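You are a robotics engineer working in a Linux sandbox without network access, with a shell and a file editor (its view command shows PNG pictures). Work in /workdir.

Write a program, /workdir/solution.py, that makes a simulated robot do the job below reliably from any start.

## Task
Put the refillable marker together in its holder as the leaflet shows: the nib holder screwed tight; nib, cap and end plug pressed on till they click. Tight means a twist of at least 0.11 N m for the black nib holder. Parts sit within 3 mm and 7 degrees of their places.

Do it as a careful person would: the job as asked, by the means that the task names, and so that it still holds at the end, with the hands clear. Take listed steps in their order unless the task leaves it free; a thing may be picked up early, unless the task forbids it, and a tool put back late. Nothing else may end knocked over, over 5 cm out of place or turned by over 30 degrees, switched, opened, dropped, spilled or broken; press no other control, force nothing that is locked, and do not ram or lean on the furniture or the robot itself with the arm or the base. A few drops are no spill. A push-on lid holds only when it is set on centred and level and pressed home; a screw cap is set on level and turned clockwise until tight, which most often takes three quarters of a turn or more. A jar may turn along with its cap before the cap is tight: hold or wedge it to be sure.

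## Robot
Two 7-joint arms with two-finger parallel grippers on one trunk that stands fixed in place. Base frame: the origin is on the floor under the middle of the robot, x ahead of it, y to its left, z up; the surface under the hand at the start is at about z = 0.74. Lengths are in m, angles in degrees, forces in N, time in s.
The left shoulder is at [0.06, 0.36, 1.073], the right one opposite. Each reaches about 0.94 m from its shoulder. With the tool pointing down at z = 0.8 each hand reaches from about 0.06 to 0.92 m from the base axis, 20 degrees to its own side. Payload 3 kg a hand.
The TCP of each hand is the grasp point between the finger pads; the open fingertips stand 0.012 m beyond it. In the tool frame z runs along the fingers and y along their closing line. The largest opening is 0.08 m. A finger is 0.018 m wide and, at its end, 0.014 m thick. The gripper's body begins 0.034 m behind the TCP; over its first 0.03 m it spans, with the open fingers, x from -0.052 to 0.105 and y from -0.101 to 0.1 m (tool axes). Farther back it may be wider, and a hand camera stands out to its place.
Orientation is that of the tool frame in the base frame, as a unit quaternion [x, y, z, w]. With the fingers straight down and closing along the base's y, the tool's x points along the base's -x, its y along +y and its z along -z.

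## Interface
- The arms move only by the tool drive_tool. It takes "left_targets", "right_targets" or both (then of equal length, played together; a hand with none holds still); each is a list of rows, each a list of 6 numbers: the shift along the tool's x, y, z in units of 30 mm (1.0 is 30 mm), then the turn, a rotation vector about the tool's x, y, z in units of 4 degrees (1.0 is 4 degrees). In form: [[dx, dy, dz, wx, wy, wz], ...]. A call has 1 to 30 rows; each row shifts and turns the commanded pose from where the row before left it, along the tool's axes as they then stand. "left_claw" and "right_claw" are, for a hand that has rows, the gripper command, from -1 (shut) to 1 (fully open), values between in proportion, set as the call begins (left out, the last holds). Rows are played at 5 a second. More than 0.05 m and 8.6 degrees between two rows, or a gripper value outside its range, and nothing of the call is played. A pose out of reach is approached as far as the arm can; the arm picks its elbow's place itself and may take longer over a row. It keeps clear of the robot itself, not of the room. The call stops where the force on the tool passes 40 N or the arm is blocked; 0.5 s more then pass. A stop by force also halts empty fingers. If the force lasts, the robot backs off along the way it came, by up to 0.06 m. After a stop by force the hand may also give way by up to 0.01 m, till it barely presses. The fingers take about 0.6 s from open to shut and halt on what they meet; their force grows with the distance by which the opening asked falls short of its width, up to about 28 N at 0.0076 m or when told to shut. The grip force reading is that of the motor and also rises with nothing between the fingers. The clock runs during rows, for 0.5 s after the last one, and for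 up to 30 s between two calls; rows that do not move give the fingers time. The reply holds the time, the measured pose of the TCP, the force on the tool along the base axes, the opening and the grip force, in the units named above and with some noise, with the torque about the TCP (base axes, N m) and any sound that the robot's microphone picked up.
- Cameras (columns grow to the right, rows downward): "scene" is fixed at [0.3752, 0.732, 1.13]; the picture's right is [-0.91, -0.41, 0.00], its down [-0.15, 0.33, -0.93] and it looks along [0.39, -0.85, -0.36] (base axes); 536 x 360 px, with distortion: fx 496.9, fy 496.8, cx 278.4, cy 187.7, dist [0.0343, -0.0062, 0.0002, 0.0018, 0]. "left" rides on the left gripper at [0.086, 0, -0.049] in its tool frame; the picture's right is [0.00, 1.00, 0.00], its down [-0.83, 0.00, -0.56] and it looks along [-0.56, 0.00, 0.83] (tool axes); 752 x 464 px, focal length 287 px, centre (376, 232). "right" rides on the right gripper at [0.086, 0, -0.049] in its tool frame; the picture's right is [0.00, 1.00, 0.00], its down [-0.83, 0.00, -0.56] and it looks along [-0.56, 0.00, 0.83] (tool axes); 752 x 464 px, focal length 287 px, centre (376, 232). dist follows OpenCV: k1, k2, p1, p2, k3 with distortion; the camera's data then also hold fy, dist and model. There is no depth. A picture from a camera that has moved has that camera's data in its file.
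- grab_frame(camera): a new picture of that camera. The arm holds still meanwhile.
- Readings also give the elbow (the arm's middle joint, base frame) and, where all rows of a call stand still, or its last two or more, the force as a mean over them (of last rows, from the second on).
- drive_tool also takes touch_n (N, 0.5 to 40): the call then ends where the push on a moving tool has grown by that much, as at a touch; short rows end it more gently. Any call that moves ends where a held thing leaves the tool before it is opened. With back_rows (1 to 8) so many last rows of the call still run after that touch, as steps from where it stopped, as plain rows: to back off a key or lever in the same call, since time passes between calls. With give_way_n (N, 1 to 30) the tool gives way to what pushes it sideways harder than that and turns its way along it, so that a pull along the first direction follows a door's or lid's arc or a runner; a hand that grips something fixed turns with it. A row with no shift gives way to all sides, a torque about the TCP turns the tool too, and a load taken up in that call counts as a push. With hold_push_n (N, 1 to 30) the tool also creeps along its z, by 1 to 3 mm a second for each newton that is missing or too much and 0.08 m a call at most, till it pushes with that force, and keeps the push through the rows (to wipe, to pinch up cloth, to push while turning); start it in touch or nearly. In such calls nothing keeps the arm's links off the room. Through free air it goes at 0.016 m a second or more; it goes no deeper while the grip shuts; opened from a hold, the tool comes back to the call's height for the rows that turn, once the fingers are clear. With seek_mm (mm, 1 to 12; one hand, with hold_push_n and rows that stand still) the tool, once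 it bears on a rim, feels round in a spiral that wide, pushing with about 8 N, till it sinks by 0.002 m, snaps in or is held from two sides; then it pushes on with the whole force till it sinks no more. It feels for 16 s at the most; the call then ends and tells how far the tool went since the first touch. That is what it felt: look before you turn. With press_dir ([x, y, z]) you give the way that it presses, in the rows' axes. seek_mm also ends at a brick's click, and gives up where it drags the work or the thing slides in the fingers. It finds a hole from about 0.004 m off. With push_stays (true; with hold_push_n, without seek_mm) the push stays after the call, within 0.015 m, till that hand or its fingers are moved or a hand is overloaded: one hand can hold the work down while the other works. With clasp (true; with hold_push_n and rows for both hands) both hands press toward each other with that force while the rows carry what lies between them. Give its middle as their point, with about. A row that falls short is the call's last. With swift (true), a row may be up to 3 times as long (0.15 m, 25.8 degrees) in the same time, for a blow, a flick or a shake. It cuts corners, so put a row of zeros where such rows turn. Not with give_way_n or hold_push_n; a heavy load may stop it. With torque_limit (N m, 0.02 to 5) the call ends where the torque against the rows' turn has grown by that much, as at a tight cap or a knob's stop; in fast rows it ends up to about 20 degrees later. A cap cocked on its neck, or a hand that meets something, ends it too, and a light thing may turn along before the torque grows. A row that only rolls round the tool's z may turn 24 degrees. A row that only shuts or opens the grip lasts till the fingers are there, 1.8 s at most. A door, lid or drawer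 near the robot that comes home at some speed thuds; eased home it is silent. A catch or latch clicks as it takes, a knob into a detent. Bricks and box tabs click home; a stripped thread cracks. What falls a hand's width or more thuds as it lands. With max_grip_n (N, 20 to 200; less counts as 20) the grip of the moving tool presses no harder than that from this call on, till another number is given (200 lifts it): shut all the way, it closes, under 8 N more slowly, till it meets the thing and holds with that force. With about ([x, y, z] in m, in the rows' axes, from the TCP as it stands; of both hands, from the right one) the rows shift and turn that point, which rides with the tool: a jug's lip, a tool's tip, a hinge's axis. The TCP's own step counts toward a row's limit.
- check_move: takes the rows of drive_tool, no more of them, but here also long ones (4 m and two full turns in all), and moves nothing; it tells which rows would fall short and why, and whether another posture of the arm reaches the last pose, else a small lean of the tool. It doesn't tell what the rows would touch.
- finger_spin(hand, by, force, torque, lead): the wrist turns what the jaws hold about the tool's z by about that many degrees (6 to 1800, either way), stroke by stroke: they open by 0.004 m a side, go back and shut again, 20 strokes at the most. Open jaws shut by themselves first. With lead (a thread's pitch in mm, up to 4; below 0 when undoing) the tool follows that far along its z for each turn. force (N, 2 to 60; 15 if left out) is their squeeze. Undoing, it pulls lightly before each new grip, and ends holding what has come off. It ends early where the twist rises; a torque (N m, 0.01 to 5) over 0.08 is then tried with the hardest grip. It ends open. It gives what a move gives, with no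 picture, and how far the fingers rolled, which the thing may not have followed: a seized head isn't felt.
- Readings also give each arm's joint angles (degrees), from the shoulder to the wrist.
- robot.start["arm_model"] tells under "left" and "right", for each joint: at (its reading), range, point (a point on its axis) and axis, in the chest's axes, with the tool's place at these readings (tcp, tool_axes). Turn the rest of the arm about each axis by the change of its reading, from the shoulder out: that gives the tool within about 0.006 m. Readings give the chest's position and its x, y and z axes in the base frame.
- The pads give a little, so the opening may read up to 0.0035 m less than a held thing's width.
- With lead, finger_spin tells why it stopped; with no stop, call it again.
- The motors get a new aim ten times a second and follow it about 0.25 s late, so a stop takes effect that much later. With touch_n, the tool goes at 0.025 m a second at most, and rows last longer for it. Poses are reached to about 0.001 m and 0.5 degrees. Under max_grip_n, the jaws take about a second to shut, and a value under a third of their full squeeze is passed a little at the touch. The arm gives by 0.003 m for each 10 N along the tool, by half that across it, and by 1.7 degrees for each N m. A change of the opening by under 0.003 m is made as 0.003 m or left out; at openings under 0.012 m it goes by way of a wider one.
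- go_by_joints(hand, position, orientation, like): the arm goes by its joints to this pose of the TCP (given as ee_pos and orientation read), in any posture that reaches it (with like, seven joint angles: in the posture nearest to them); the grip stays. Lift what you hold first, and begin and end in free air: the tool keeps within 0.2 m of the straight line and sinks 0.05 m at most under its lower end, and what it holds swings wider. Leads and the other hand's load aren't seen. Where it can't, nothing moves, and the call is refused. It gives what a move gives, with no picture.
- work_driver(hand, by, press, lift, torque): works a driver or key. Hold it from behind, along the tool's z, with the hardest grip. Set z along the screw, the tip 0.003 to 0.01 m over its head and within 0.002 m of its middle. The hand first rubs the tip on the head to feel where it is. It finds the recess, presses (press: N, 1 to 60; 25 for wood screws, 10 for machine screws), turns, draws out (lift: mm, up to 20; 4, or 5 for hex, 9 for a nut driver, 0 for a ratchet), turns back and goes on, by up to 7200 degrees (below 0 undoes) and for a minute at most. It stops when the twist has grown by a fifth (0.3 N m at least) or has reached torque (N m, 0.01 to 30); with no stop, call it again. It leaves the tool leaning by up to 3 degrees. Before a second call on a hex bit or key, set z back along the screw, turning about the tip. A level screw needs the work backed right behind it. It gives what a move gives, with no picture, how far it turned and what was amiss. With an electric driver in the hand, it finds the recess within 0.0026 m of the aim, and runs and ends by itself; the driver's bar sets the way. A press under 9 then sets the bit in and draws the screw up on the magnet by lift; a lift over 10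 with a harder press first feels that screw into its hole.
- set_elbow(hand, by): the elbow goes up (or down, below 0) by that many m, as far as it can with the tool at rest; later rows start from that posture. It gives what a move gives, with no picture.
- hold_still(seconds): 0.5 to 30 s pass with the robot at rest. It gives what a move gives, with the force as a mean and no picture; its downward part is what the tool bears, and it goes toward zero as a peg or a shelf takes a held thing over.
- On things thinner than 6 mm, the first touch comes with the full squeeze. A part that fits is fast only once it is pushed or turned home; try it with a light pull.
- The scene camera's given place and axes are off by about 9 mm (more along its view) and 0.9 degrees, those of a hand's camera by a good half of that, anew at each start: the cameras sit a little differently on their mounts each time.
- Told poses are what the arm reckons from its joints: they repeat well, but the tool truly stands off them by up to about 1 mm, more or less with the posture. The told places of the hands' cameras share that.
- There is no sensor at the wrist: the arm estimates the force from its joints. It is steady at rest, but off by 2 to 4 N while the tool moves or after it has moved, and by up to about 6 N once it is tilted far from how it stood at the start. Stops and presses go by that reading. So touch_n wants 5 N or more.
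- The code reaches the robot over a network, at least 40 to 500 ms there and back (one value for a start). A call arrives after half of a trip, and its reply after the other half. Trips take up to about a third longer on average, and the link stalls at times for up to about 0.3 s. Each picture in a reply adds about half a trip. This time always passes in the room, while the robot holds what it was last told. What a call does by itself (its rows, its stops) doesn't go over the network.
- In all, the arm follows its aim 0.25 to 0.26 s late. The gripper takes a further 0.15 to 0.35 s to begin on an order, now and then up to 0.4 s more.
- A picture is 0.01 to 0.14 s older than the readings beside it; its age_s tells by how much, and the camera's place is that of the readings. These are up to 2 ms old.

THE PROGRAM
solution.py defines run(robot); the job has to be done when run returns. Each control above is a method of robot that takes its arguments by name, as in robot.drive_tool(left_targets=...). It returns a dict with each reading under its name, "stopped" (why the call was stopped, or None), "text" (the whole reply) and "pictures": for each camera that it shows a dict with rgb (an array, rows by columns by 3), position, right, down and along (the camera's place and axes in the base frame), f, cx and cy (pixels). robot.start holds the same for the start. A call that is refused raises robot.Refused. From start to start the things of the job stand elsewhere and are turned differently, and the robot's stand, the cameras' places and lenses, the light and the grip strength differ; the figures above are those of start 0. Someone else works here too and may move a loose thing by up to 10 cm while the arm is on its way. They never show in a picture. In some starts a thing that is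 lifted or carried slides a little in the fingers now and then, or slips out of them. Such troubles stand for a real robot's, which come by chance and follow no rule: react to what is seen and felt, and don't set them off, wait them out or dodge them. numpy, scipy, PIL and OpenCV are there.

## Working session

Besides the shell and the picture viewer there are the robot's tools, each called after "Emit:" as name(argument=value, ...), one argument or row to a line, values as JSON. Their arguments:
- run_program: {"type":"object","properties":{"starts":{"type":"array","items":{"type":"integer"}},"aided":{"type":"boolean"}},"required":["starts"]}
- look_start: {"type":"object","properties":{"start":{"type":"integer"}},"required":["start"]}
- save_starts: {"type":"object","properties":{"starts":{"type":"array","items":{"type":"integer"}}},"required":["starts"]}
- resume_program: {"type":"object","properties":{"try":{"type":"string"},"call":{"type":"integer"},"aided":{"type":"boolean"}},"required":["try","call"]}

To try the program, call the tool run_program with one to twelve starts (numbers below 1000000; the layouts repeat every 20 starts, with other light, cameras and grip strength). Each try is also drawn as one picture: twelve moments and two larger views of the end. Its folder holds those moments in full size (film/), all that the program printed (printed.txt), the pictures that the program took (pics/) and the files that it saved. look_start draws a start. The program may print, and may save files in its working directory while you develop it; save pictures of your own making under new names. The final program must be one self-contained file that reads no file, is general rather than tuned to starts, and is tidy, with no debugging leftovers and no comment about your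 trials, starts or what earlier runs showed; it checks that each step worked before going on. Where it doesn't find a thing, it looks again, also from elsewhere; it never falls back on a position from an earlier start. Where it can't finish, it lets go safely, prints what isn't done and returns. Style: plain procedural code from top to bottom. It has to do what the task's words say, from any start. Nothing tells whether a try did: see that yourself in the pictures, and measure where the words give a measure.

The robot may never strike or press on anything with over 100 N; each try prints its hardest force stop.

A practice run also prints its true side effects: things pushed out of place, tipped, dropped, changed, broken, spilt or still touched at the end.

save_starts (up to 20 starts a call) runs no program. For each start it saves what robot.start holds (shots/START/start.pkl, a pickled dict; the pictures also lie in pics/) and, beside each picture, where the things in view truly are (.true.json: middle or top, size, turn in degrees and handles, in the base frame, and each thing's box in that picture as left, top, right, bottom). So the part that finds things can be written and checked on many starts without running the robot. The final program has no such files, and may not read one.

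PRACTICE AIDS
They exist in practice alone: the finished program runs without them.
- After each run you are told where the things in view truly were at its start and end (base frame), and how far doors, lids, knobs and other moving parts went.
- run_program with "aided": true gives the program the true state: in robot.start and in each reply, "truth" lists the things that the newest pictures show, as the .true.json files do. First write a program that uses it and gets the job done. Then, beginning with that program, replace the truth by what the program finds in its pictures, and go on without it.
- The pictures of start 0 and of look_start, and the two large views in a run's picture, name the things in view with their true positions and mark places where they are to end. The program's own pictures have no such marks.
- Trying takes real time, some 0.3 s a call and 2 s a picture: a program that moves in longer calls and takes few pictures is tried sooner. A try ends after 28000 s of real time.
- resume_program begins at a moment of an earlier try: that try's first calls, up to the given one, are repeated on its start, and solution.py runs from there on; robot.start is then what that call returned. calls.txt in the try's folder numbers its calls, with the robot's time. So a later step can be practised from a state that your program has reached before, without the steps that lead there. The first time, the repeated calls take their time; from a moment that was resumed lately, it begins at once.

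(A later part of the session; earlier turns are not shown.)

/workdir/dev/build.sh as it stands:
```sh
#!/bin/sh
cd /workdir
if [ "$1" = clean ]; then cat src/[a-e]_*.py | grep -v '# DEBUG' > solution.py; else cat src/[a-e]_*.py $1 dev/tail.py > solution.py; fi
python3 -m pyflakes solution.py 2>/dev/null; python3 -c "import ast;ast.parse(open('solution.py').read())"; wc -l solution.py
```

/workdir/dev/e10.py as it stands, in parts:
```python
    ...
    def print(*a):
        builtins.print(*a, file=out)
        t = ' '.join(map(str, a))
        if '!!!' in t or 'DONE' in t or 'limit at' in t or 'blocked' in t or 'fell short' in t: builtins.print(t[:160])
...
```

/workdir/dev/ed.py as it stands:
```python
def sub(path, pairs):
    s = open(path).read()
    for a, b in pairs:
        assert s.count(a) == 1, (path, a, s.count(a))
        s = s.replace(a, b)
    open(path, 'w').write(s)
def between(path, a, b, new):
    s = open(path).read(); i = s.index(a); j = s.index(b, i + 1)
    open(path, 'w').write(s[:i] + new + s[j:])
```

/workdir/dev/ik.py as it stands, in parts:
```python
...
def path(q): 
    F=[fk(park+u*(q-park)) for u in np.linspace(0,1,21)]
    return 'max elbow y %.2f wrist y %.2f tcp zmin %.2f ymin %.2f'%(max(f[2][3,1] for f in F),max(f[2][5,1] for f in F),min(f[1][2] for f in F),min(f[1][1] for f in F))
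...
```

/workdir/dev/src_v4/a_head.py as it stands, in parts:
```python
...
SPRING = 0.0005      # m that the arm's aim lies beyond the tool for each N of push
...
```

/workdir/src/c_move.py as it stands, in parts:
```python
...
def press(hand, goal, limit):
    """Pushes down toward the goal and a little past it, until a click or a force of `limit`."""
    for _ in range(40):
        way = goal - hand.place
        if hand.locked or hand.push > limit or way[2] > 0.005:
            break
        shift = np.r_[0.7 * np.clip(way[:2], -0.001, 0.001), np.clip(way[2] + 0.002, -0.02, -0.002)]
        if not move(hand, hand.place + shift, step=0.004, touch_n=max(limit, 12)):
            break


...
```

View /workdir/runs/040_start416/film.png

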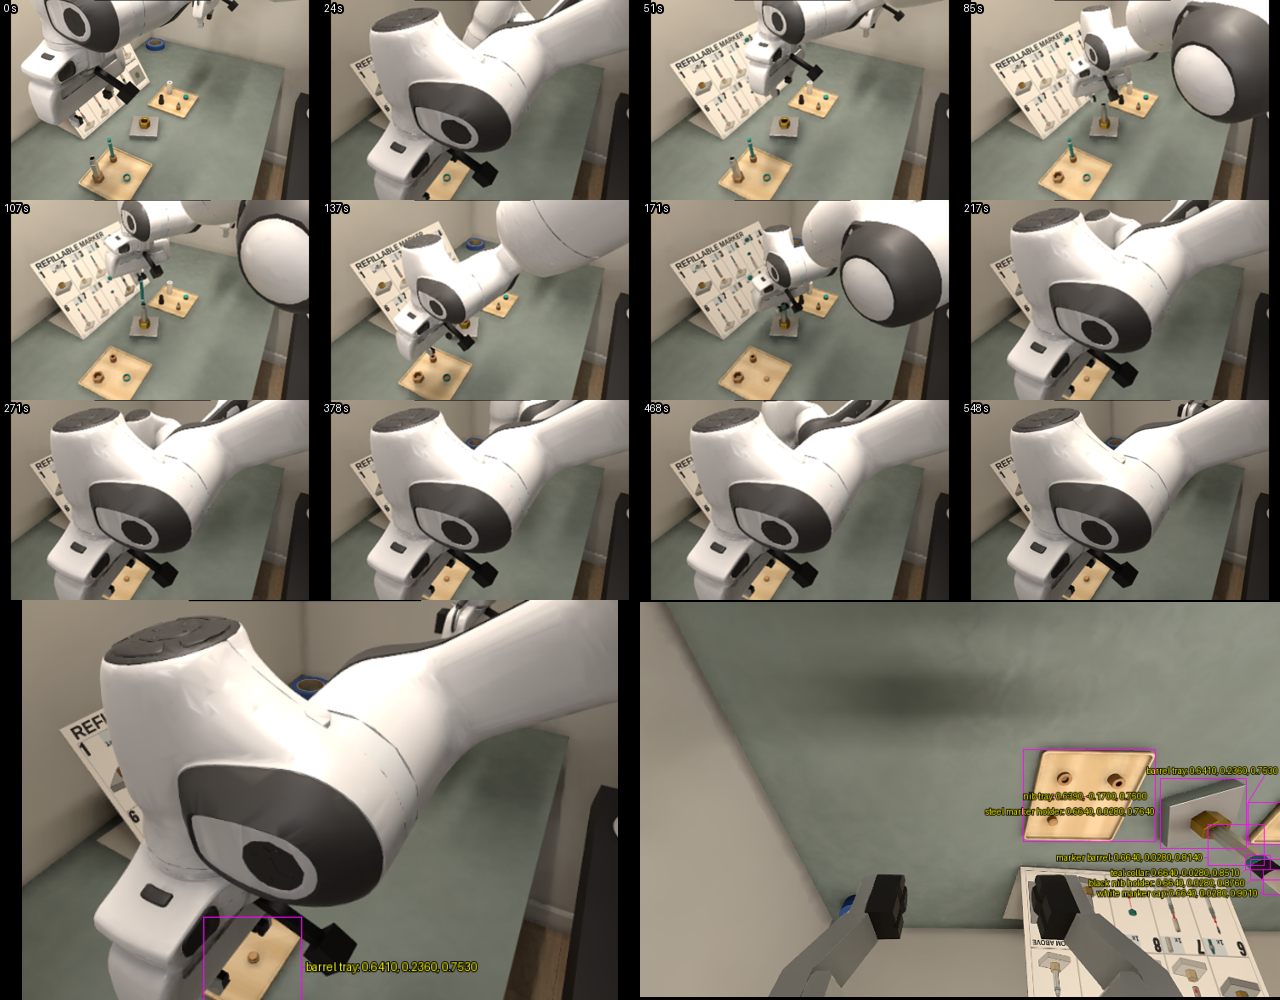

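```bash
cd /workdir && dev/build.sh && ls runs/040_start416/pics | sed -n '1,200p' | grep png | tr '\n' ' '; echo; awk '/grab_frame/ {printf "%s ", $1}' runs/040_start416/calls.txt
```

```text
1233 solution.py
000_left.png 000_right.png 000_scene.png 004_right.png 007_right.png 009_right.png 012_right.png 015_right.png 017_right.png 024_left.png 026_left.png 028_left.png 031_left.png 033_left.png 036_left.png 038_left.png 043_left.png 046_left.png 052_left.png 057_left.png 059_left.png 068_left.png 070_left.png 075_left.png 078_left.png 081_left.png 086_left.png 088_left.png 114_left.png 116_left.png 122_left.png 124_left.png 131_left.png 136_left.png 138_left.png 155_left.png 157_left.png 162_right.png 166_right.png 169_right.png 176_right.png 180_right.png 182_right.png 191_right.png 193_right.png 267_right.png 269_right.png 275_right.png 277_right.png 281_right.png 284_right.png 286_right.png 304_right.png 306_right.png 312_right.png 314_right.png 318_right.png 321_right.png 323_right.png 336_right.png 338_right.png 348_right.png 350_right.png 362_right.png 364_right.png 370_right.png 372_right.png 376_right.png 379_right.png 381_right.png 390_right.png 392_right.png 405_right.png 407_right.png 
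4 6 8 10 12 14 19 21 23 25 27 29 31 35 37 42 46 48 55 57 61 63 66 70 72 93 95 100 102 108 112 114 129 131 135 139 141 148 151 153 161 163 228 230 235 237 241 244 246 263 265 270 272 276 279 281 293 295 304 306 318 320 325 327 331 334 336 344 346 359 361 
```

Emit:
run_program(
  starts=[416],
  aided=true,
)

```text
start 416: the program ran to its end; ended at 509 s after 328 calls; force stops 0; side effects: none; picture: runs/041_start416/film.png
truly, at the start (base frame, m): steel marker holder middle [0.664, 0.028, 0.764], turned -156.0 degrees; marker barrel middle [0.68, 0.274, 0.797], turned -89.0 degrees; teal ink cartridge middle [0.681, 0.198, 0.799], turned -89.0 degrees; teal collar middle [0.603, 0.235, 0.754], turned -89.0 degrees; black nib holder middle [0.679, -0.132, 0.766], turned -90.0 degrees; felt nib middle [0.599, -0.132, 0.764], turned -90.0 degrees; white marker cap middle [0.679, -0.208, 0.775], turned -90.0 degrees; teal end plug middle [0.599, -0.208, 0.754], turned -90.0 degrees; barrel tray middle [0.641, 0.235, 0.753], turned -89.0 degrees; nib tray middle [0.639, -0.17, 0.75], turned -90.0 degrees
truly, at the end (base frame, m): steel marker holder middle [0.664, 0.028, 0.764], turned -156.0 degrees; marker barrel middle [0.664, 0.028, 0.814], turned -97.0 degrees; teal ink cartridge middle [0.663, 0.028, 0.828], turned -109.0 degrees; teal collar middle [0.664, 0.028, 0.851], turned -109.0 degrees; black nib holder middle [0.664, 0.028, 0.876], turned -73.0 degrees; felt nib middle [0.664, 0.028, 0.9], turned -80.0 degrees; white marker cap middle [0.664, 0.028, 0.901], turned -68.0 degrees; teal end plug middle [0.664, 0.028, 0.933], turned -68.0 degrees; barrel tray middle [0.641, 0.236, 0.753], turned -89.0 degrees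; nib tray middle [0.639, -0.171, 0.75], turned -90.0 degrees
The marker is put together.
{'elbow': 0.36, 'clear': 5.0, 'check_grip': 24, 'lower_in': 8, 'slid': {'collar': 4}}
```

```bash
cd /workdir && cp dev/clean_v4.py solution.py && sed -n '276,362p' runs/040_start416/calls.txt | awk '{printf "%s:%s%s ", $1,$2,($4=="grab_frame"?"P":"")}'; python3 - <<'E'
import cv2,numpy as np,json
ims=[]
for n in (323,336,338,348,350,362,364,381,390,392,405,407):
    im=cv2.imread(f'/workdir/runs/040_start416/pics/{n}_right.png')[60:464,200:552].copy()
    cv2.putText(im,str(n),(5,20),0,0.7,(0,0,255),2); ims.append(im)
cv2.imwrite('/workdir/m1.png',np.vstack([np.hstack(ims[i:i+4]) for i in range(0,12,4)]))
E
```

```text
276:431.8P 277:434.0 278:436.3 279:436.6P 280:438.8 281:439.1P 282:440.8 283:441.8 284:442.7 285:443.6 286:444.6 287:445.5 288:448.2 289:449.7 290:451.8 291:453.9 292:454.9 293:455.2P 294:457.2 295:457.5P 296:459.6 297:460.5 298:463.2 299:464.7 300:466.5 301:467.9 302:470.1 303:471.0 304:471.3P 305:473.3 306:473.5P 307:475.2 308:478.1 309:479.1 310:480.0 311:481.0 312:481.9 313:482.9 314:483.8 315:484.8 316:485.7 317:487.5 318:487.8P 319:490.6 320:490.9P 321:493.1 322:494.1 323:496.7 324:498.5 325:498.7P 326:502.1 327:502.3P 328:503.4 329:505.3 330:506.9 331:507.1P 332:509.3 333:511.9 334:512.1P 335:514.3 336:514.5P 337:516.9 338:517.8 339:518.8 340:520.1 341:521.0 342:522.2 343:523.1 344:523.4P 345:525.5 346:525.8P 347:528.0 348:528.9 349:530.1 350:531.0 351:532.0 352:532.9 353:533.9 354:534.9 355:535.8 356:536.7 357:537.7 358:539.4 359:539.7P 360:542.5 361:542.8P 362:548.2 
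```

View /workdir/m1.png

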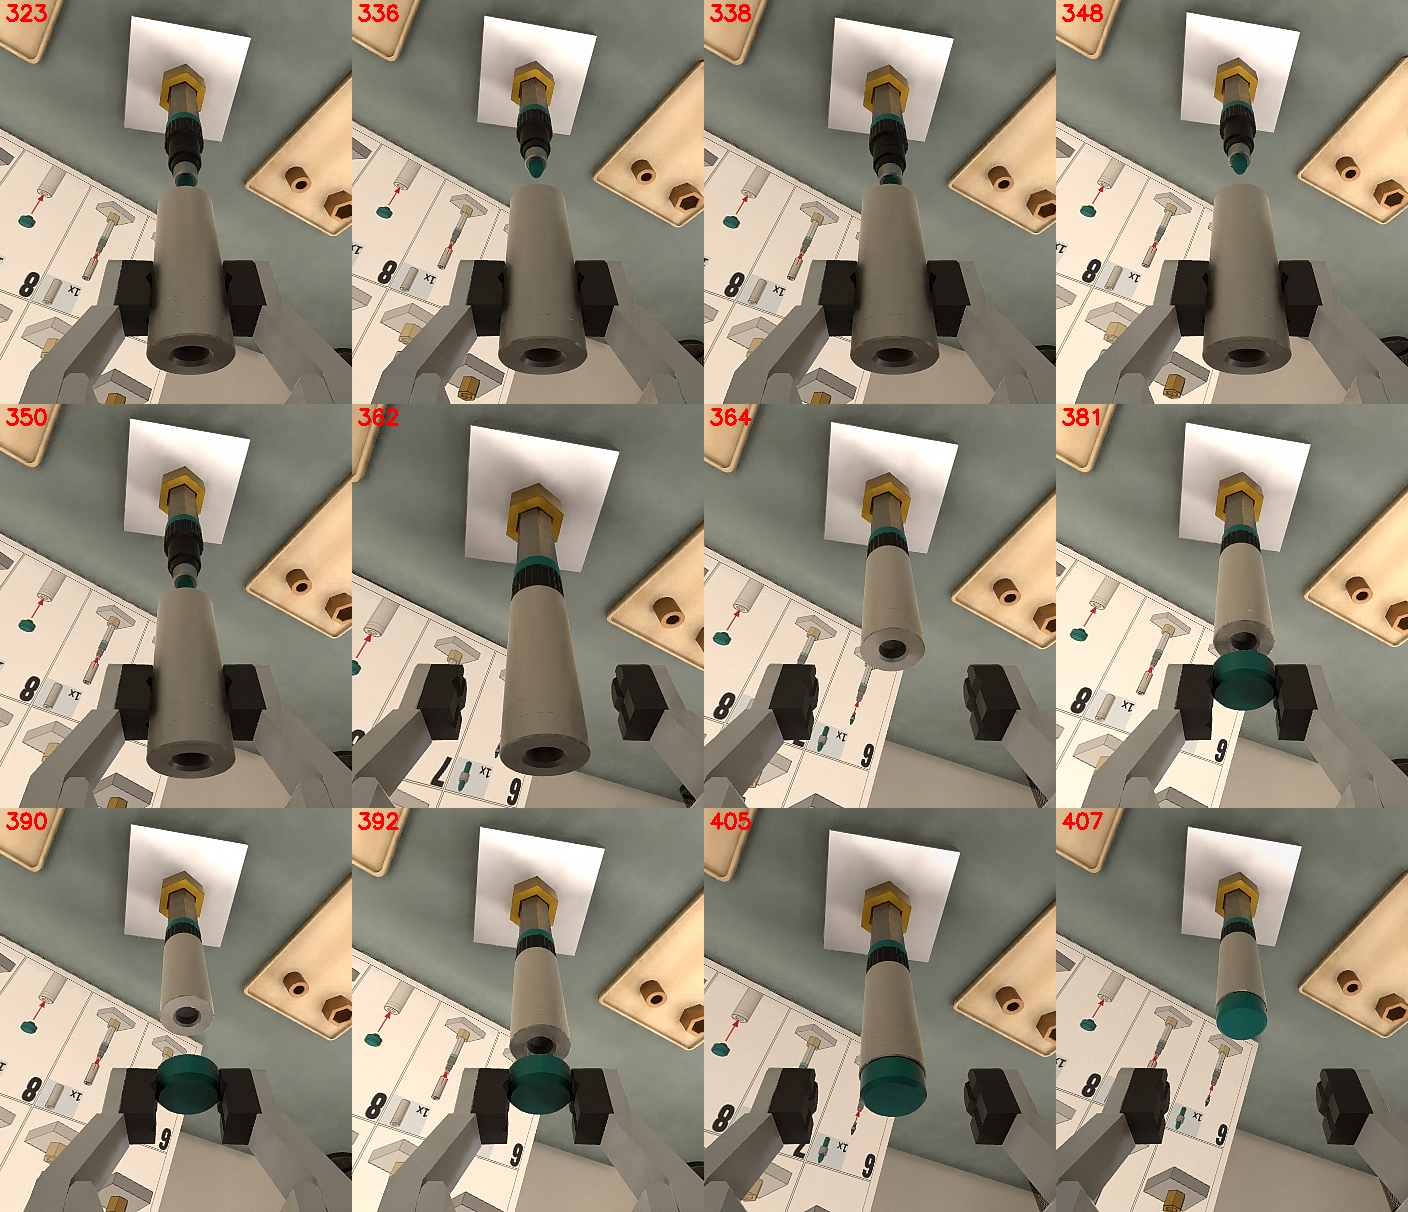

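```bash
cd /workdir && cat > solution.py <<'E'
def run(robot):
    s = robot.start
    print({k: s.get(k) for k in ('time_s', 'stopped', 'heard', 'right_ee_pos', 'right_force', 'right_opening')})
E
```

```text
(no output)
```

Emit:
resume_program(
  try="040_start416",
  call=288,
)

```text
start 416: the program ran to its end; ended at 448 s after 0 calls; force stops 0; side effects: pen cap is still touched; picture: runs/042_start416/film.png
truly, at the start (base frame, m): steel marker holder middle [0.664, 0.028, 0.764], turned -156.0 degrees; marker barrel middle [0.68, 0.274, 0.797], turned -89.0 degrees; teal ink cartridge middle [0.681, 0.198, 0.799], turned -89.0 degrees; teal collar middle [0.603, 0.235, 0.754], turned -89.0 degrees; black nib holder middle [0.679, -0.132, 0.766], turned -90.0 degrees; felt nib middle [0.599, -0.132, 0.764], turned -90.0 degrees; white marker cap middle [0.679, -0.208, 0.775], turned -90.0 degrees; teal end plug middle [0.599, -0.208, 0.754], turned -90.0 degrees; barrel tray middle [0.641, 0.235, 0.753], turned -89.0 degrees; nib tray middle [0.639, -0.17, 0.75], turned -90.0 degrees
truly, at the end (base frame, m): steel marker holder middle [0.664, 0.028, 0.764], turned -156.0 degrees; marker barrel middle [0.664, 0.028, 0.815], turned -98.0 degrees; teal ink cartridge middle [0.664, 0.028, 0.828], turned -110.0 degrees; teal collar middle [0.664, 0.028, 0.851], turned -108.0 degrees; black nib holder middle [0.664, 0.028, 0.876], turned -73.0 degrees; felt nib middle [0.664, 0.028, 0.9], turned -58.0 degrees; white marker cap middle [0.666, 0.028, 0.921], turned -68.0 degrees; marker leaflet middle [0.912, -0.04, 0.873], turned -94.0 degrees; nib tray middle [0.639, -0.17, 0.75], turned -90.0 degrees; barrel tray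 middle [0.641, 0.236, 0.753], turned -90.0 degrees
{'time_s': 448.2, 'stopped': "stopped in row 10 (right hand): the force on the tool changed by as much as was asked; the commanded pose now lies on the row's line, as far along as the tool got", 'heard': None, 'right_ee_pos': [0.6655, 0.0278, 0.9362], 'right_force': [-1.5, 0.3, -0.1], 'right_opening': 0.0237}
```

Emit:
resume_program(
  try="040_start416",
  call=290,
)

```text
start 416: the program ran to its end; ended at 452 s after 0 calls; force stops 0; side effects: pen cap is still touched; picture: runs/043_start416/film.png
truly, at the start (base frame, m): steel marker holder middle [0.664, 0.028, 0.764], turned -156.0 degrees; marker barrel middle [0.68, 0.274, 0.797], turned -89.0 degrees; teal ink cartridge middle [0.681, 0.198, 0.799], turned -89.0 degrees; teal collar middle [0.603, 0.235, 0.754], turned -89.0 degrees; black nib holder middle [0.679, -0.132, 0.766], turned -90.0 degrees; felt nib middle [0.599, -0.132, 0.764], turned -90.0 degrees; white marker cap middle [0.679, -0.208, 0.775], turned -90.0 degrees; teal end plug middle [0.599, -0.208, 0.754], turned -90.0 degrees; barrel tray middle [0.641, 0.235, 0.753], turned -89.0 degrees; nib tray middle [0.639, -0.17, 0.75], turned -90.0 degrees
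truly, at the end (base frame, m): steel marker holder middle [0.664, 0.028, 0.764], turned -156.0 degrees; marker barrel middle [0.664, 0.028, 0.814], turned -98.0 degrees; teal collar middle [0.664, 0.028, 0.851], turned -107.0 degrees; black nib holder middle [0.664, 0.028, 0.876], turned -73.0 degrees; felt nib middle [0.664, 0.028, 0.9], turned -58.0 degrees; white marker cap middle [0.665, 0.028, 0.92], turned -68.0 degrees; marker leaflet middle [0.912, -0.04, 0.873], turned -94.0 degrees; nib tray middle [0.639, -0.17, 0.75], turned -90.0 degrees; barrel tray middle [0.641, 0.236, 0.753], turned -90.0 degrees
{'time_s': 451.8, 'stopped': "stopped in row 5 (right hand): the force on the tool changed by as much as was asked; the commanded pose now lies on the row's line, as far along as the tool got", 'heard': None, 'right_ee_pos': [0.6658, 0.0279, 0.935], 'right_force': [-0.3, -0.4, 0.1], 'right_opening': 0.0234}
```

```bash
cd /workdir && cp dev/clean_v4.py solution.py && python3 - <<'E'
import glob,re,collections
out=collections.defaultdict(list)
for f in sorted(glob.glob('runs/01[5-8]*/full.txt')+glob.glob('runs/02[2-3]*/full.txt')+glob.glob('runs/03[289]*/full.txt')+glob.glob('runs/041*/full.txt')):
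    L=open(f).read().split('\n')
    for i,l in enumerate(L):
        m=re.match(r' *> lower_in . ([a-z ]+) \.\.',l)
        if not m: continue
        j=i+1; z=None; presses=[]; Fmax=0
        while j<len(L) and '< lower_in' not in L[j] and L[j].startswith('   '):
            p=re.match(r' *> press . \[[^,]+, [^,]+, ([\d.]+)\] (\S+)',L[j])
            if p: presses.append((z-float(p[1]) if z else None,p[2]))
            q=re.match(r' *\d+ t\d+ . \[[^,]+, [^,]+, ([\d.]+)\].* F \[[^,]+, [^,]+, ([-\d.]+)\]',L[j])
            if q: z=float(q[1]); Fmax=max(Fmax,float(q[2]))
            j+=1
        ok='True' in L[j] if j<len(L) else None
        if len(presses)==2: out[m[1]].append((round(presses[1][0],1),ok,Fmax))
for k,v in out.items():
    print(k,len(v),'ok gaps',sorted(round(g) for g,o,_ in v if o),'\n   failed',[(g,F) for g,o,F in v if not o],'Fmax',max(F for _,_,F in v))
E
```

```text
barrel 44 ok gaps [-1, -1, -1, -1, -1, -1, 0, 0, 0, 0, 0, 0, 0, 0, 0, 0, 0, 0, 0, 0, 0, 0, 0, 0, 0, 0, 0, 0, 0, 0, 0, 0, 0, 0, 0, 1, 1, 1, 1, 1, 1, 1, 1, 2] 
   failed [] Fmax 13.4
cartridge 44 ok gaps [73, 74, 74, 74, 74, 74, 75, 75, 75, 76, 76, 78, 80, 84, 84, 85, 86, 87, 87, 88, 88, 88, 88, 88, 88, 88, 88, 88, 88, 88, 88, 88, 88, 88, 88, 88, 89, 89, 89, 89, 89, 89, 89, 91] 
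   failed [] Fmax 31.7
collar 44 ok gaps [-1, -1, 0, 0, 0, 0, 0, 0, 0, 0, 0, 0, 0, 0, 0, 0, 0, 0, 0, 0, 0, 0, 0, 0, 1, 1, 1, 2, 2, 2, 2, 2, 2, 2, 2, 2, 2, 2, 3, 3, 3, 4, 4, 19] 
   failed [] Fmax 19.3
nib holder 49 ok gaps [-1, -1, -1, -1, -1, -1, 0, 0, 0, 0, 0, 0, 0, 0, 0, 0, 0, 0, 0, 0, 0, 0, 0, 0, 0, 0, 0, 0, 0, 0, 0, 0, 0, 0, 0, 0, 0, 0, 0, 0, 0, 0, 0, 1] 
   failed [(5.9, 10.9), (5.5, 11.8), (5.4, 9.7), (5.3, 11.1), (6.3, 13.1)] Fmax 13.1
nib 44 ok gaps [0, 0, 0, 1, 1, 1, 1, 1, 1, 1, 1, 1, 1, 1, 1, 1, 1, 1, 1, 1, 1, 1, 1, 1, 1, 1, 1, 1, 1, 1, 1, 1, 1, 1, 1, 1, 1, 1, 1, 1, 2, 2, 3, 3] 
   failed [] Fmax 19.2
cap 43 ok gaps [0, 0, 0, 0, 0, 0, 0, 0, 1, 1, 1, 1, 1, 1, 1, 1, 1, 1, 1, 1, 1, 1, 1, 1, 1, 1, 1, 1, 1, 1, 1, 1, 1, 1, 1, 2, 4, 18, 19, 19, 19, 19, 20] 
   failed [] Fmax 21.8
end plug 42 ok gaps [0, 0, 1, 1, 1, 1, 1, 1, 1, 1, 1, 1, 1, 1, 1, 1, 1, 1, 1, 1, 1, 1, 1, 1, 1, 1, 1, 1, 1, 1, 1, 1, 1, 1, 1, 1, 2, 2, 2, 2, 2, 3] 
   failed [] Fmax 22.3
```

```bash
cd /workdir && python3 - <<'E'
import glob,re
for f in sorted(glob.glob('runs/01[5-8]*/full.txt')+glob.glob('runs/02[2-3]*/full.txt')+glob.glob('runs/03[289]*/full.txt')+glob.glob('runs/041*/full.txt')):
    L=open(f).read().split('\n')
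    for i,l in enumerate(L):
        if not re.match(r' *> lower_in . cap \.\.',l): continue
        j=i+1; row=[]
        while j<len(L) and '< lower_in' not in L[j] and L[j].startswith('   '):
            p=re.match(r' *> press . \[[^,]+, [^,]+, ([\d.]+)\] (\S+)',L[j])
            if p: row.append('|P%d->%d|'%(float(p[2]),float(p[1])))
            q=re.match(r' *\d+ t\d+ . \[[^,]+, [^,]+, ([\d.]+)\].* F \[[^,]+, [^,]+, ([-\d.]+)\]',L[j])
            if q: row.append('%.0f:%.0fN%s%s'%(float(q[1]),float(q[2]),'T' if 'STOP' in L[j] else '','*' if 'snap' in L[j] else ''))
            j+=1
        if 'T' in row[0] or 'T' in ''.join(row[:3]): print(f.split('/')[1],*row)
E
```

```text
015_start201 920:2NT |P7->916| 920:5N 920:7N |P30->916| 920:10N 920:12N 920:15N 919:19N*
015_start203 918:2NT |P7->916| 918:4N 918:8N |P30->916| 918:11N 918:13N 917:17N 916:19N*
015_start205 918:2NT |P7->916| 918:3N 918:6N 917:9N |P30->916| 917:11N 917:14N 916:14N*
015_start206 936:2NT |P7->915| 935:0NT |P30->915| 919:2N 917:3N 917:5N 917:8N 917:11N 917:12N 917:17N 916:19N*
015_start217 921:-0NT |P7->918| 921:2N 920:5N 920:7N 920:9N |P30->918| 920:12N 920:16N 920:19N 920:22N 919:22N*
016_start204 934:2NT |P7->933| 934:5N 934:8N |P30->933| 934:11N 933:12N*
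016_start207 918:2NT |P7->917| 918:5N 918:8N |P30->917| 918:12N 918:14N 917:15N*
016_start209 936:2NT |P7->916| 935:0NT |P30->916| 918:0N 917:3N 917:7N 917:10N 917:14N 916:17N 916:19N*
016_start210 918:4NT |P7->917| 918:6N 918:9N |P30->917| 918:11N 918:13N 918:16N 916:17N*
016_start211 919:1NT |P7->918| 919:5N 919:8N |P30->918| 919:12N 919:15N 918:17N*
016_start212 917:0NT |P7->915| 917:5N 917:9N |P30->915| 917:12N 916:14N 916:17N 916:19N*
016_start214 917:2NT |P7->916| 917:5N 917:7N |P30->916| 917:10N 916:12N*
016_start215 919:0NT |P7->917| 918:3N 918:6N 918:9N |P30->917| 918:12N 918:14N 918:19N 917:21N*
016_start216 940:-0NT |P7->939| 940:3N 940:6N 940:8N |P30->939| 940:12N 939:14N*
016_start218 917:2NT |P7->916| 917:4N 917:7N |P30->916| 917:10N 917:13N 917:16N 916:17N*
016_start219 917:1NT |P7->915| 917:4N 917:7N 917:10N |P30->915| 917:15N 917:18N 916:20N*
018_start300 916:2NT |P7->915| 916:5N 916:8N |P30->915| 916:10N 916:13N 916:16N 915:18N*
022_start323 937:-1NT |P7->917| 937:-1NT |P30->917| 919:-0N 919:3N 919:5N 918:8N 918:11N 918:13N*
022_start327 960:-2NT |P7->941| 945:0N 943:-0N 942:2N 942:3N 942:7N 942:11N |P30->941| 942:14N 941:16N*
022_start331 934:0NT |P7->915| 918:1N 917:3N 917:7N 917:10N |P30->915| 917:12N 917:15N 916:17N*
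032_start367 936:-1NT |P7->916| 936:0NT |P30->916| 924:9N 922:15N 920:18N 916:14N 915:15N*
039_start377 940:3NT |P7->920| 939:2NT |P30->920| 924:2N 922:2N 921:5N 921:7N 921:8N 921:11N 921:12N 921:15N 920:16N*
039_start378 935:0NT |P7->916| 918:0N 917:1N 917:5N 917:6N 917:9N |P30->916| 917:11N 917:14N 917:18N 916:20N*
039_start379 937:1NT |P7->917| 937:2NT |P30->917| 919:2N 918:4N 918:5N 918:9N 918:12N 918:15N 918:18N 917:21N*
```

```bash
cd /workdir && cat > solution.py <<'E'
def run(robot):
    s = robot.start
    print({k: s.get(k) for k in ('time_s', 'stopped', 'heard', 'right_ee_pos', 'right_force', 'right_opening')})
E
```

```text
(no output)
```

Emit:
resume_program(
  try="040_start416",
  call=300,
)

```text
start 416: the program ran to its end; ended at 467 s after 0 calls; force stops 0; side effects: pen cap is still touched; pen cap does not stay where it was left; picture: runs/044_start416/film.png
truly, at the start (base frame, m): steel marker holder middle [0.664, 0.028, 0.764], turned -156.0 degrees; marker barrel middle [0.68, 0.274, 0.797], turned -89.0 degrees; teal ink cartridge middle [0.681, 0.198, 0.799], turned -89.0 degrees; teal collar middle [0.603, 0.235, 0.754], turned -89.0 degrees; black nib holder middle [0.679, -0.132, 0.766], turned -90.0 degrees; felt nib middle [0.599, -0.132, 0.764], turned -90.0 degrees; white marker cap middle [0.679, -0.208, 0.775], turned -90.0 degrees; teal end plug middle [0.599, -0.208, 0.754], turned -90.0 degrees; barrel tray middle [0.641, 0.235, 0.753], turned -89.0 degrees; nib tray middle [0.639, -0.17, 0.75], turned -90.0 degrees
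truly, at the end (base frame, m): steel marker holder middle [0.664, 0.028, 0.764], turned -156.0 degrees; marker barrel middle [0.665, 0.028, 0.815], turned -97.0 degrees; teal collar middle [0.665, 0.029, 0.851], turned -107.0 degrees; black nib holder middle [0.666, 0.029, 0.876], turned -73.0 degrees; felt nib middle [0.666, 0.029, 0.9], turned -57.0 degrees; white marker cap middle [0.665, 0.028, 0.921], turned -69.0 degrees; marker leaflet middle [0.912, -0.04, 0.873], turned -94.0 degrees; nib tray middle [0.639, -0.17, 0.75], turned -90.0 degrees; barrel tray middle [0.641, 0.236, 0.753], turned -90.0 degrees
{'time_s': 466.5, 'stopped': None, 'heard': None, 'right_ee_pos': [0.6651, 0.0278, 0.9359], 'right_force': [-2.1, -1.0, 28.7], 'right_opening': 0.0234}
```

Emit:
resume_program(
  try="040_start416",
  call=301,
)

```text
start 416: the program ran to its end; ended at 468 s after 0 calls; force stops 1, the hardest at 47 N; side effects: pen cap is still touched; picture: runs/045_start416/film.png
truly, at the start (base frame, m): steel marker holder middle [0.664, 0.028, 0.764], turned -156.0 degrees; marker barrel middle [0.68, 0.274, 0.797], turned -89.0 degrees; teal ink cartridge middle [0.681, 0.198, 0.799], turned -89.0 degrees; teal collar middle [0.603, 0.235, 0.754], turned -89.0 degrees; black nib holder middle [0.679, -0.132, 0.766], turned -90.0 degrees; felt nib middle [0.599, -0.132, 0.764], turned -90.0 degrees; white marker cap middle [0.679, -0.208, 0.775], turned -90.0 degrees; teal end plug middle [0.599, -0.208, 0.754], turned -90.0 degrees; barrel tray middle [0.641, 0.235, 0.753], turned -89.0 degrees; nib tray middle [0.639, -0.17, 0.75], turned -90.0 degrees
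truly, at the end (base frame, m): steel marker holder middle [0.664, 0.028, 0.764], turned -156.0 degrees; marker barrel middle [0.664, 0.028, 0.815], turned -96.0 degrees; teal collar middle [0.664, 0.028, 0.851], turned -106.0 degrees; black nib holder middle [0.664, 0.027, 0.876], turned -72.0 degrees; white marker cap middle [0.666, 0.029, 0.921], turned -69.0 degrees; marker leaflet middle [0.912, -0.04, 0.873], turned -94.0 degrees; nib tray middle [0.639, -0.17, 0.75], turned -90.0 degrees; barrel tray middle [0.641, 0.236, 0.753], turned -90.0 degrees
{'time_s': 467.9, 'stopped': 'stopped in row 4 (right hand): the force on the tool passed its limit at 47 N (the readings are from after the stop); the commanded pose is now the measured one', 'heard': None, 'right_ee_pos': [0.6662, 0.0291, 0.936], 'right_force': [-0.7, -0.1, 4.1], 'right_opening': 0.0234}
```

```bash
cd /workdir && python3 - <<'E'
import sys; sys.path.insert(0,'dev')
from ed import *
sub('src/c_move.py', [("""        shift = np.r_[0.7 * np.clip(way[:2], -0.001, 0.001), np.clip(way[2] + 0.002, -0.02, -0.002)]
""", """        stroke = max(SPRING * (limit - hand.push), 0.004)
        shift = np.r_[0.7 * np.clip(way[:2], -0.001, 0.001), np.clip(way[2] + 0.002, -stroke, -0.002)]
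""")])
E
dev/build.sh
```

```text
1234 solution.py
```

Emit:
run_program(
  starts=[416,302,367,206],
  aided=true,
)

```text
start 416: the program ran to its end; ended at 559 s after 375 calls; force stops 0; side effects: none; picture: runs/046_start416/film.png
truly, at the start (base frame, m): steel marker holder middle [0.664, 0.028, 0.764], turned -156.0 degrees; marker barrel middle [0.68, 0.274, 0.797], turned -89.0 degrees; teal ink cartridge middle [0.681, 0.198, 0.799], turned -89.0 degrees; teal collar middle [0.603, 0.235, 0.754], turned -89.0 degrees; black nib holder middle [0.679, -0.132, 0.766], turned -90.0 degrees; felt nib middle [0.599, -0.132, 0.764], turned -90.0 degrees; white marker cap middle [0.679, -0.208, 0.775], turned -90.0 degrees; teal end plug middle [0.599, -0.208, 0.754], turned -90.0 degrees; barrel tray middle [0.641, 0.235, 0.753], turned -89.0 degrees; nib tray middle [0.639, -0.17, 0.75], turned -90.0 degrees
truly, at the end (base frame, m): steel marker holder middle [0.664, 0.028, 0.764], turned -156.0 degrees; marker barrel middle [0.664, 0.028, 0.814], turned -97.0 degrees; teal ink cartridge middle [0.664, 0.028, 0.828], turned -109.0 degrees; teal collar middle [0.664, 0.028, 0.851], turned -108.0 degrees; black nib holder middle [0.664, 0.028, 0.876], turned -72.0 degrees; felt nib middle [0.664, 0.028, 0.9], turned -58.0 degrees; white marker cap middle [0.664, 0.028, 0.901], turned -68.0 degrees; teal end plug middle [0.664, 0.028, 0.933], turned -68.0 degrees; barrel tray middle [0.641, 0.236, 0.753], turned -90.0 degrees; nib tray middle [0.639, -0.169, 0.75], turned -91.0 degrees
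Trying again: the barrel slipped out of the fingers.
The marker is put together.
{'elbow': 0.36, 'pick_up': 8, 'choose_grip': 8, 'clear': 5.0, 'seek': 1, 'check_grip': 23, 'slid': {'barrel': 31}, 'lower_in': 8}

start 302: the program ran to its end; ended at 526 s after 367 calls; force stops 0; side effects: none; picture: runs/046_start302/film.png
truly, at the start (base frame, m): steel marker holder middle [0.586, 0.071, 0.764], turned -36.0 degrees; marker barrel middle [0.681, 0.31, 0.797], turned -100.0 degrees; teal ink cartridge middle [0.667, 0.236, 0.799], turned -100.0 degrees; teal collar middle [0.598, 0.287, 0.754], turned -100.0 degrees; black nib holder middle [0.679, -0.082, 0.766], turned -90.0 degrees; felt nib middle [0.599, -0.082, 0.764], turned -90.0 degrees; white marker cap middle [0.679, -0.158, 0.775], turned -90.0 degrees; teal end plug middle [0.599, -0.158, 0.754], turned -90.0 degrees; nib tray middle [0.639, -0.12, 0.75], turned -90.0 degrees; barrel tray middle [0.635, 0.28, 0.753], turned -100.0 degrees; marker leaflet middle [0.893, 0.096, 0.873], turned -92.0 degrees
truly, at the end (base frame, m): steel marker holder middle [0.586, 0.071, 0.764], turned -36.0 degrees; marker barrel middle [0.586, 0.071, 0.814], turned -157.0 degrees; teal ink cartridge middle [0.586, 0.072, 0.828], turned -119.0 degrees; teal collar middle [0.587, 0.071, 0.851], turned -132.0 degrees; black nib holder middle [0.586, 0.071, 0.876], turned -64.0 degrees; felt nib middle [0.586, 0.071, 0.9], turned -50.0 degrees; white marker cap middle [0.586, 0.071, 0.901], turned -61.0 degrees; teal end plug middle [0.586, 0.071, 0.933], turned -61.0 degrees; barrel tray middle [0.635, 0.279, 0.753], turned -100.0 degrees; nib tray middle [0.639, -0.12, 0.75],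 turned -90.0 degrees
The marker is put together.
{'elbow': 0.36, 'clear': 5.0}

start 367: the program ran to its end; ended at 595 s after 389 calls; force stops 0; side effects: none; picture: runs/046_start367/film.png
truly, at the start (base frame, m): steel marker holder middle [0.694, -0.003, 0.764], turned -67.0 degrees; marker barrel middle [0.679, 0.248, 0.797], turned -90.0 degrees; teal ink cartridge middle [0.679, 0.172, 0.799], turned -90.0 degrees; teal collar middle [0.601, 0.21, 0.754], turned -90.0 degrees; black nib holder middle [0.679, -0.132, 0.766], turned -90.0 degrees; felt nib middle [0.599, -0.132, 0.764], turned -90.0 degrees; white marker cap middle [0.679, -0.208, 0.775], turned -90.0 degrees; teal end plug middle [0.599, -0.208, 0.754], turned -90.0 degrees; nib tray middle [0.639, -0.17, 0.75], turned -90.0 degrees; barrel tray middle [0.639, 0.21, 0.753], turned -90.0 degrees; marker leaflet middle [0.909, -0.091, 0.873], turned -95.0 degrees
truly, at the end (base frame, m): steel marker holder middle [0.694, -0.003, 0.764], turned -67.0 degrees; marker barrel middle [0.694, -0.003, 0.814], turned -67.0 degrees; teal ink cartridge middle [0.694, -0.003, 0.828], turned -110.0 degrees; teal collar middle [0.694, -0.003, 0.851], turned -112.0 degrees; black nib holder middle [0.694, -0.003, 0.876], turned -76.0 degrees; felt nib middle [0.694, -0.003, 0.9], turned -61.0 degrees; white marker cap middle [0.694, -0.003, 0.901], turned -71.0 degrees; teal end plug middle [0.694, -0.003, 0.933], turned -70.0 degrees; barrel tray middle [0.639, 0.211, 0.753], turned -90.0 degrees; nib tray middle [0.639, -0.17, 0.75], turned -90.0 degrees
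The marker is put together.
{'elbow': 0.37, 'fit_mount': 3, 'clear': 5.0, 'check_grip': 23, 'lower_in': 8}

start 206: the program ran to its end; ended at 508 s after 347 calls; force stops 0; side effects: none; picture: runs/046_start206/film.png
truly, at the start (base frame, m): steel marker holder middle [0.649, 0.071, 0.764], turned 63.0 degrees; marker barrel middle [0.677, 0.32, 0.797], turned -89.0 degrees; teal ink cartridge middle [0.678, 0.244, 0.799], turned -89.0 degrees; teal collar middle [0.599, 0.281, 0.754], turned -89.0 degrees; black nib holder middle [0.679, -0.082, 0.766], turned -90.0 degrees; felt nib middle [0.599, -0.082, 0.764], turned -90.0 degrees; white marker cap middle [0.679, -0.158, 0.775], turned -90.0 degrees; teal end plug middle [0.599, -0.158, 0.754], turned -90.0 degrees; barrel tray middle [0.637, 0.281, 0.753], turned -89.0 degrees; nib tray middle [0.639, -0.12, 0.75], turned -90.0 degrees; marker leaflet middle [0.905, 0.069, 0.873], turned -84.0 degrees
truly, at the end (base frame, m): steel marker holder middle [0.649, 0.071, 0.764], turned 63.0 degrees; marker barrel middle [0.649, 0.071, 0.814], turned -58.0 degrees; teal ink cartridge middle [0.648, 0.071, 0.828], turned -105.0 degrees; teal collar middle [0.649, 0.071, 0.851], turned -121.0 degrees; black nib holder middle [0.649, 0.071, 0.876], turned -68.0 degrees; felt nib middle [0.649, 0.071, 0.9], turned -53.0 degrees; white marker cap middle [0.649, 0.071, 0.901], turned -64.0 degrees; teal end plug middle [0.649, 0.071, 0.933], turned -64.0 degrees; barrel tray middle [0.637, 0.281, 0.753], turned -89.0 degrees; nib tray middle [0.639, -0.12, 0.75], turned -90.0 degrees
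The marker is put together.
{'elbow': 0.36, 'clear': 5.0}
```

```bash
cd /workdir && python3 - <<'E'
import glob,re
for f in sorted(glob.glob('runs/046*/full.txt')):
    L=open(f).read().split('\n')
    for i,l in enumerate(L):
        m=re.match(r' *> lower_in . (cap|cartridge|collar) \.\.',l)
        if not m: continue
        j=i+1; row=[]
        while j<len(L) and '< lower_in' not in L[j] and L[j].startswith('   '):
            p=re.match(r' *> press . \[[^,]+, [^,]+, ([\d.]+)\] (\S+)',L[j])
            if p: row.append('|P%d->%d|'%(float(p[2]),float(p[1])))
            q=re.match(r' *\d+ t\d+ . \[[^,]+, [^,]+, ([\d.]+)\].* F \[[^,]+, [^,]+, ([-\d.]+)\]',L[j])
            if q: row.append('%.0f:%.0f%s%s'%(float(q[1]),float(q[2]),'T' if 'STOP' in L[j] else '','*' if 'snap' in L[j] else ''))
            j+=1
        print(f.split('/')[1][-3:],m[1],*row,L[j].strip()[-6:])
E
grep -h "cartridge" runs/046_start416/full.txt | grep -c .; grep "< standing_proud" runs/046_start*/full.txt | awk '{print $4}' | sort -n | sed -n '1p;$p'
```

```text
206 cartridge 972:1T |P7->883| 972:7 |P28->883| 968:20 964:19 960:19 956:20 952:20 947:18 942:19 938:19 933:21 930:20 925:18 920:20 916:19 912:18 907:19 903:19 899:20 893:19 890:20 886:19 884:19 881:19 881:22 881:26 881:30 n True
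206 collar 859:4 |P7->855| 859:6 859:10 |P16->855| 859:14 859:17 n True
206 cap 920:3 |P7->917| 918:3 918:6 918:9 |P30->917| 918:12 918:15 918:17 917:18* n True
302 cartridge 972:-0T |P7->883| 972:6 972:14 |P28->883| 968:20 963:19 959:20 955:19 951:19 946:18 940:18 936:19 932:17 926:19 922:20 918:19 913:18 908:19 904:20 900:20 896:20 892:21 888:20 885:21 884:20 881:21 881:23 881:26 881:29 n True
302 collar 876:1T |P7->856| 876:8 |P16->856| 867:-3 858:0 857:1 856:6 856:8 856:11 856:14 856:18 n True
302 cap 920:1 |P7->916| 918:1 918:4 918:8 |P30->916| 918:11 917:15 917:16* n True
367 cartridge 972:0T |P7->884| 972:6 971:10 |P28->884| 962:10 952:9 942:9 934:8 923:7 913:10 903:10 894:10 887:10 885:10 884:12 884:16 884:19 884:21 884:24 884:26 883:27 881:27 881:30 n True
367 collar 860:-0 |P7->857| 860:3 859:5 859:7 |P16->857| 859:12 859:13 859:16 n True
367 cap 937:0T |P7->917| 937:7 937:13 |P30->917| 926:9 921:11 919:10 917:10 916:12* n True
416 cartridge 972:1T |P7->883| 972:7 |P28->883| 969:17 964:20 960:19 955:21 952:20 947:21 943:20 939:20 935:21 931:21 926:19 923:19 919:21 914:20 910:21 907:22 903:22 899:20 894:20 890:20 886:21 884:20 882:21 881:22 881:25 881:28 879:29 n True
416 collar 876:1T |P7->857| 876:7 877:13 |P16->857| 876:18 889:0  False
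416 collar 876:1T |P7->855| 872:1 868:3 864:2 860:2 858:2 857:2 856:5 856:8 |P16->855| 856:11 856:14 856:17 n True
416 cap 936:2T |P7->916| 932:1 928:1 924:0 919:0 918:3 918:5 918:8 |P30->916| 918:11 917:14 917:17 916:18* n True
78
-0.0021
0.0063
```

```bash
cd /workdir && dev/build.sh clean && cp solution.py dev/clean_v5.py && rm -rf dev/src_v5 && cp -r src dev/src_v5 && md5sum solution.py && diff dev/clean_v4.py solution.py; grep -c -i "debug\|truth" solution.py
```

```text
1150 solution.py
40aa357255e9e11139863a6cd00db6ae  solution.py
626c626,627
<         shift = np.r_[0.7 * np.clip(way[:2], -0.001, 0.001), np.clip(way[2] + 0.002, -0.02, -0.002)]
---
>         stroke = max(SPRING * (limit - hand.push), 0.004)
>         shift = np.r_[0.7 * np.clip(way[:2], -0.001, 0.001), np.clip(way[2] + 0.002, -stroke, -0.002)]
0
```

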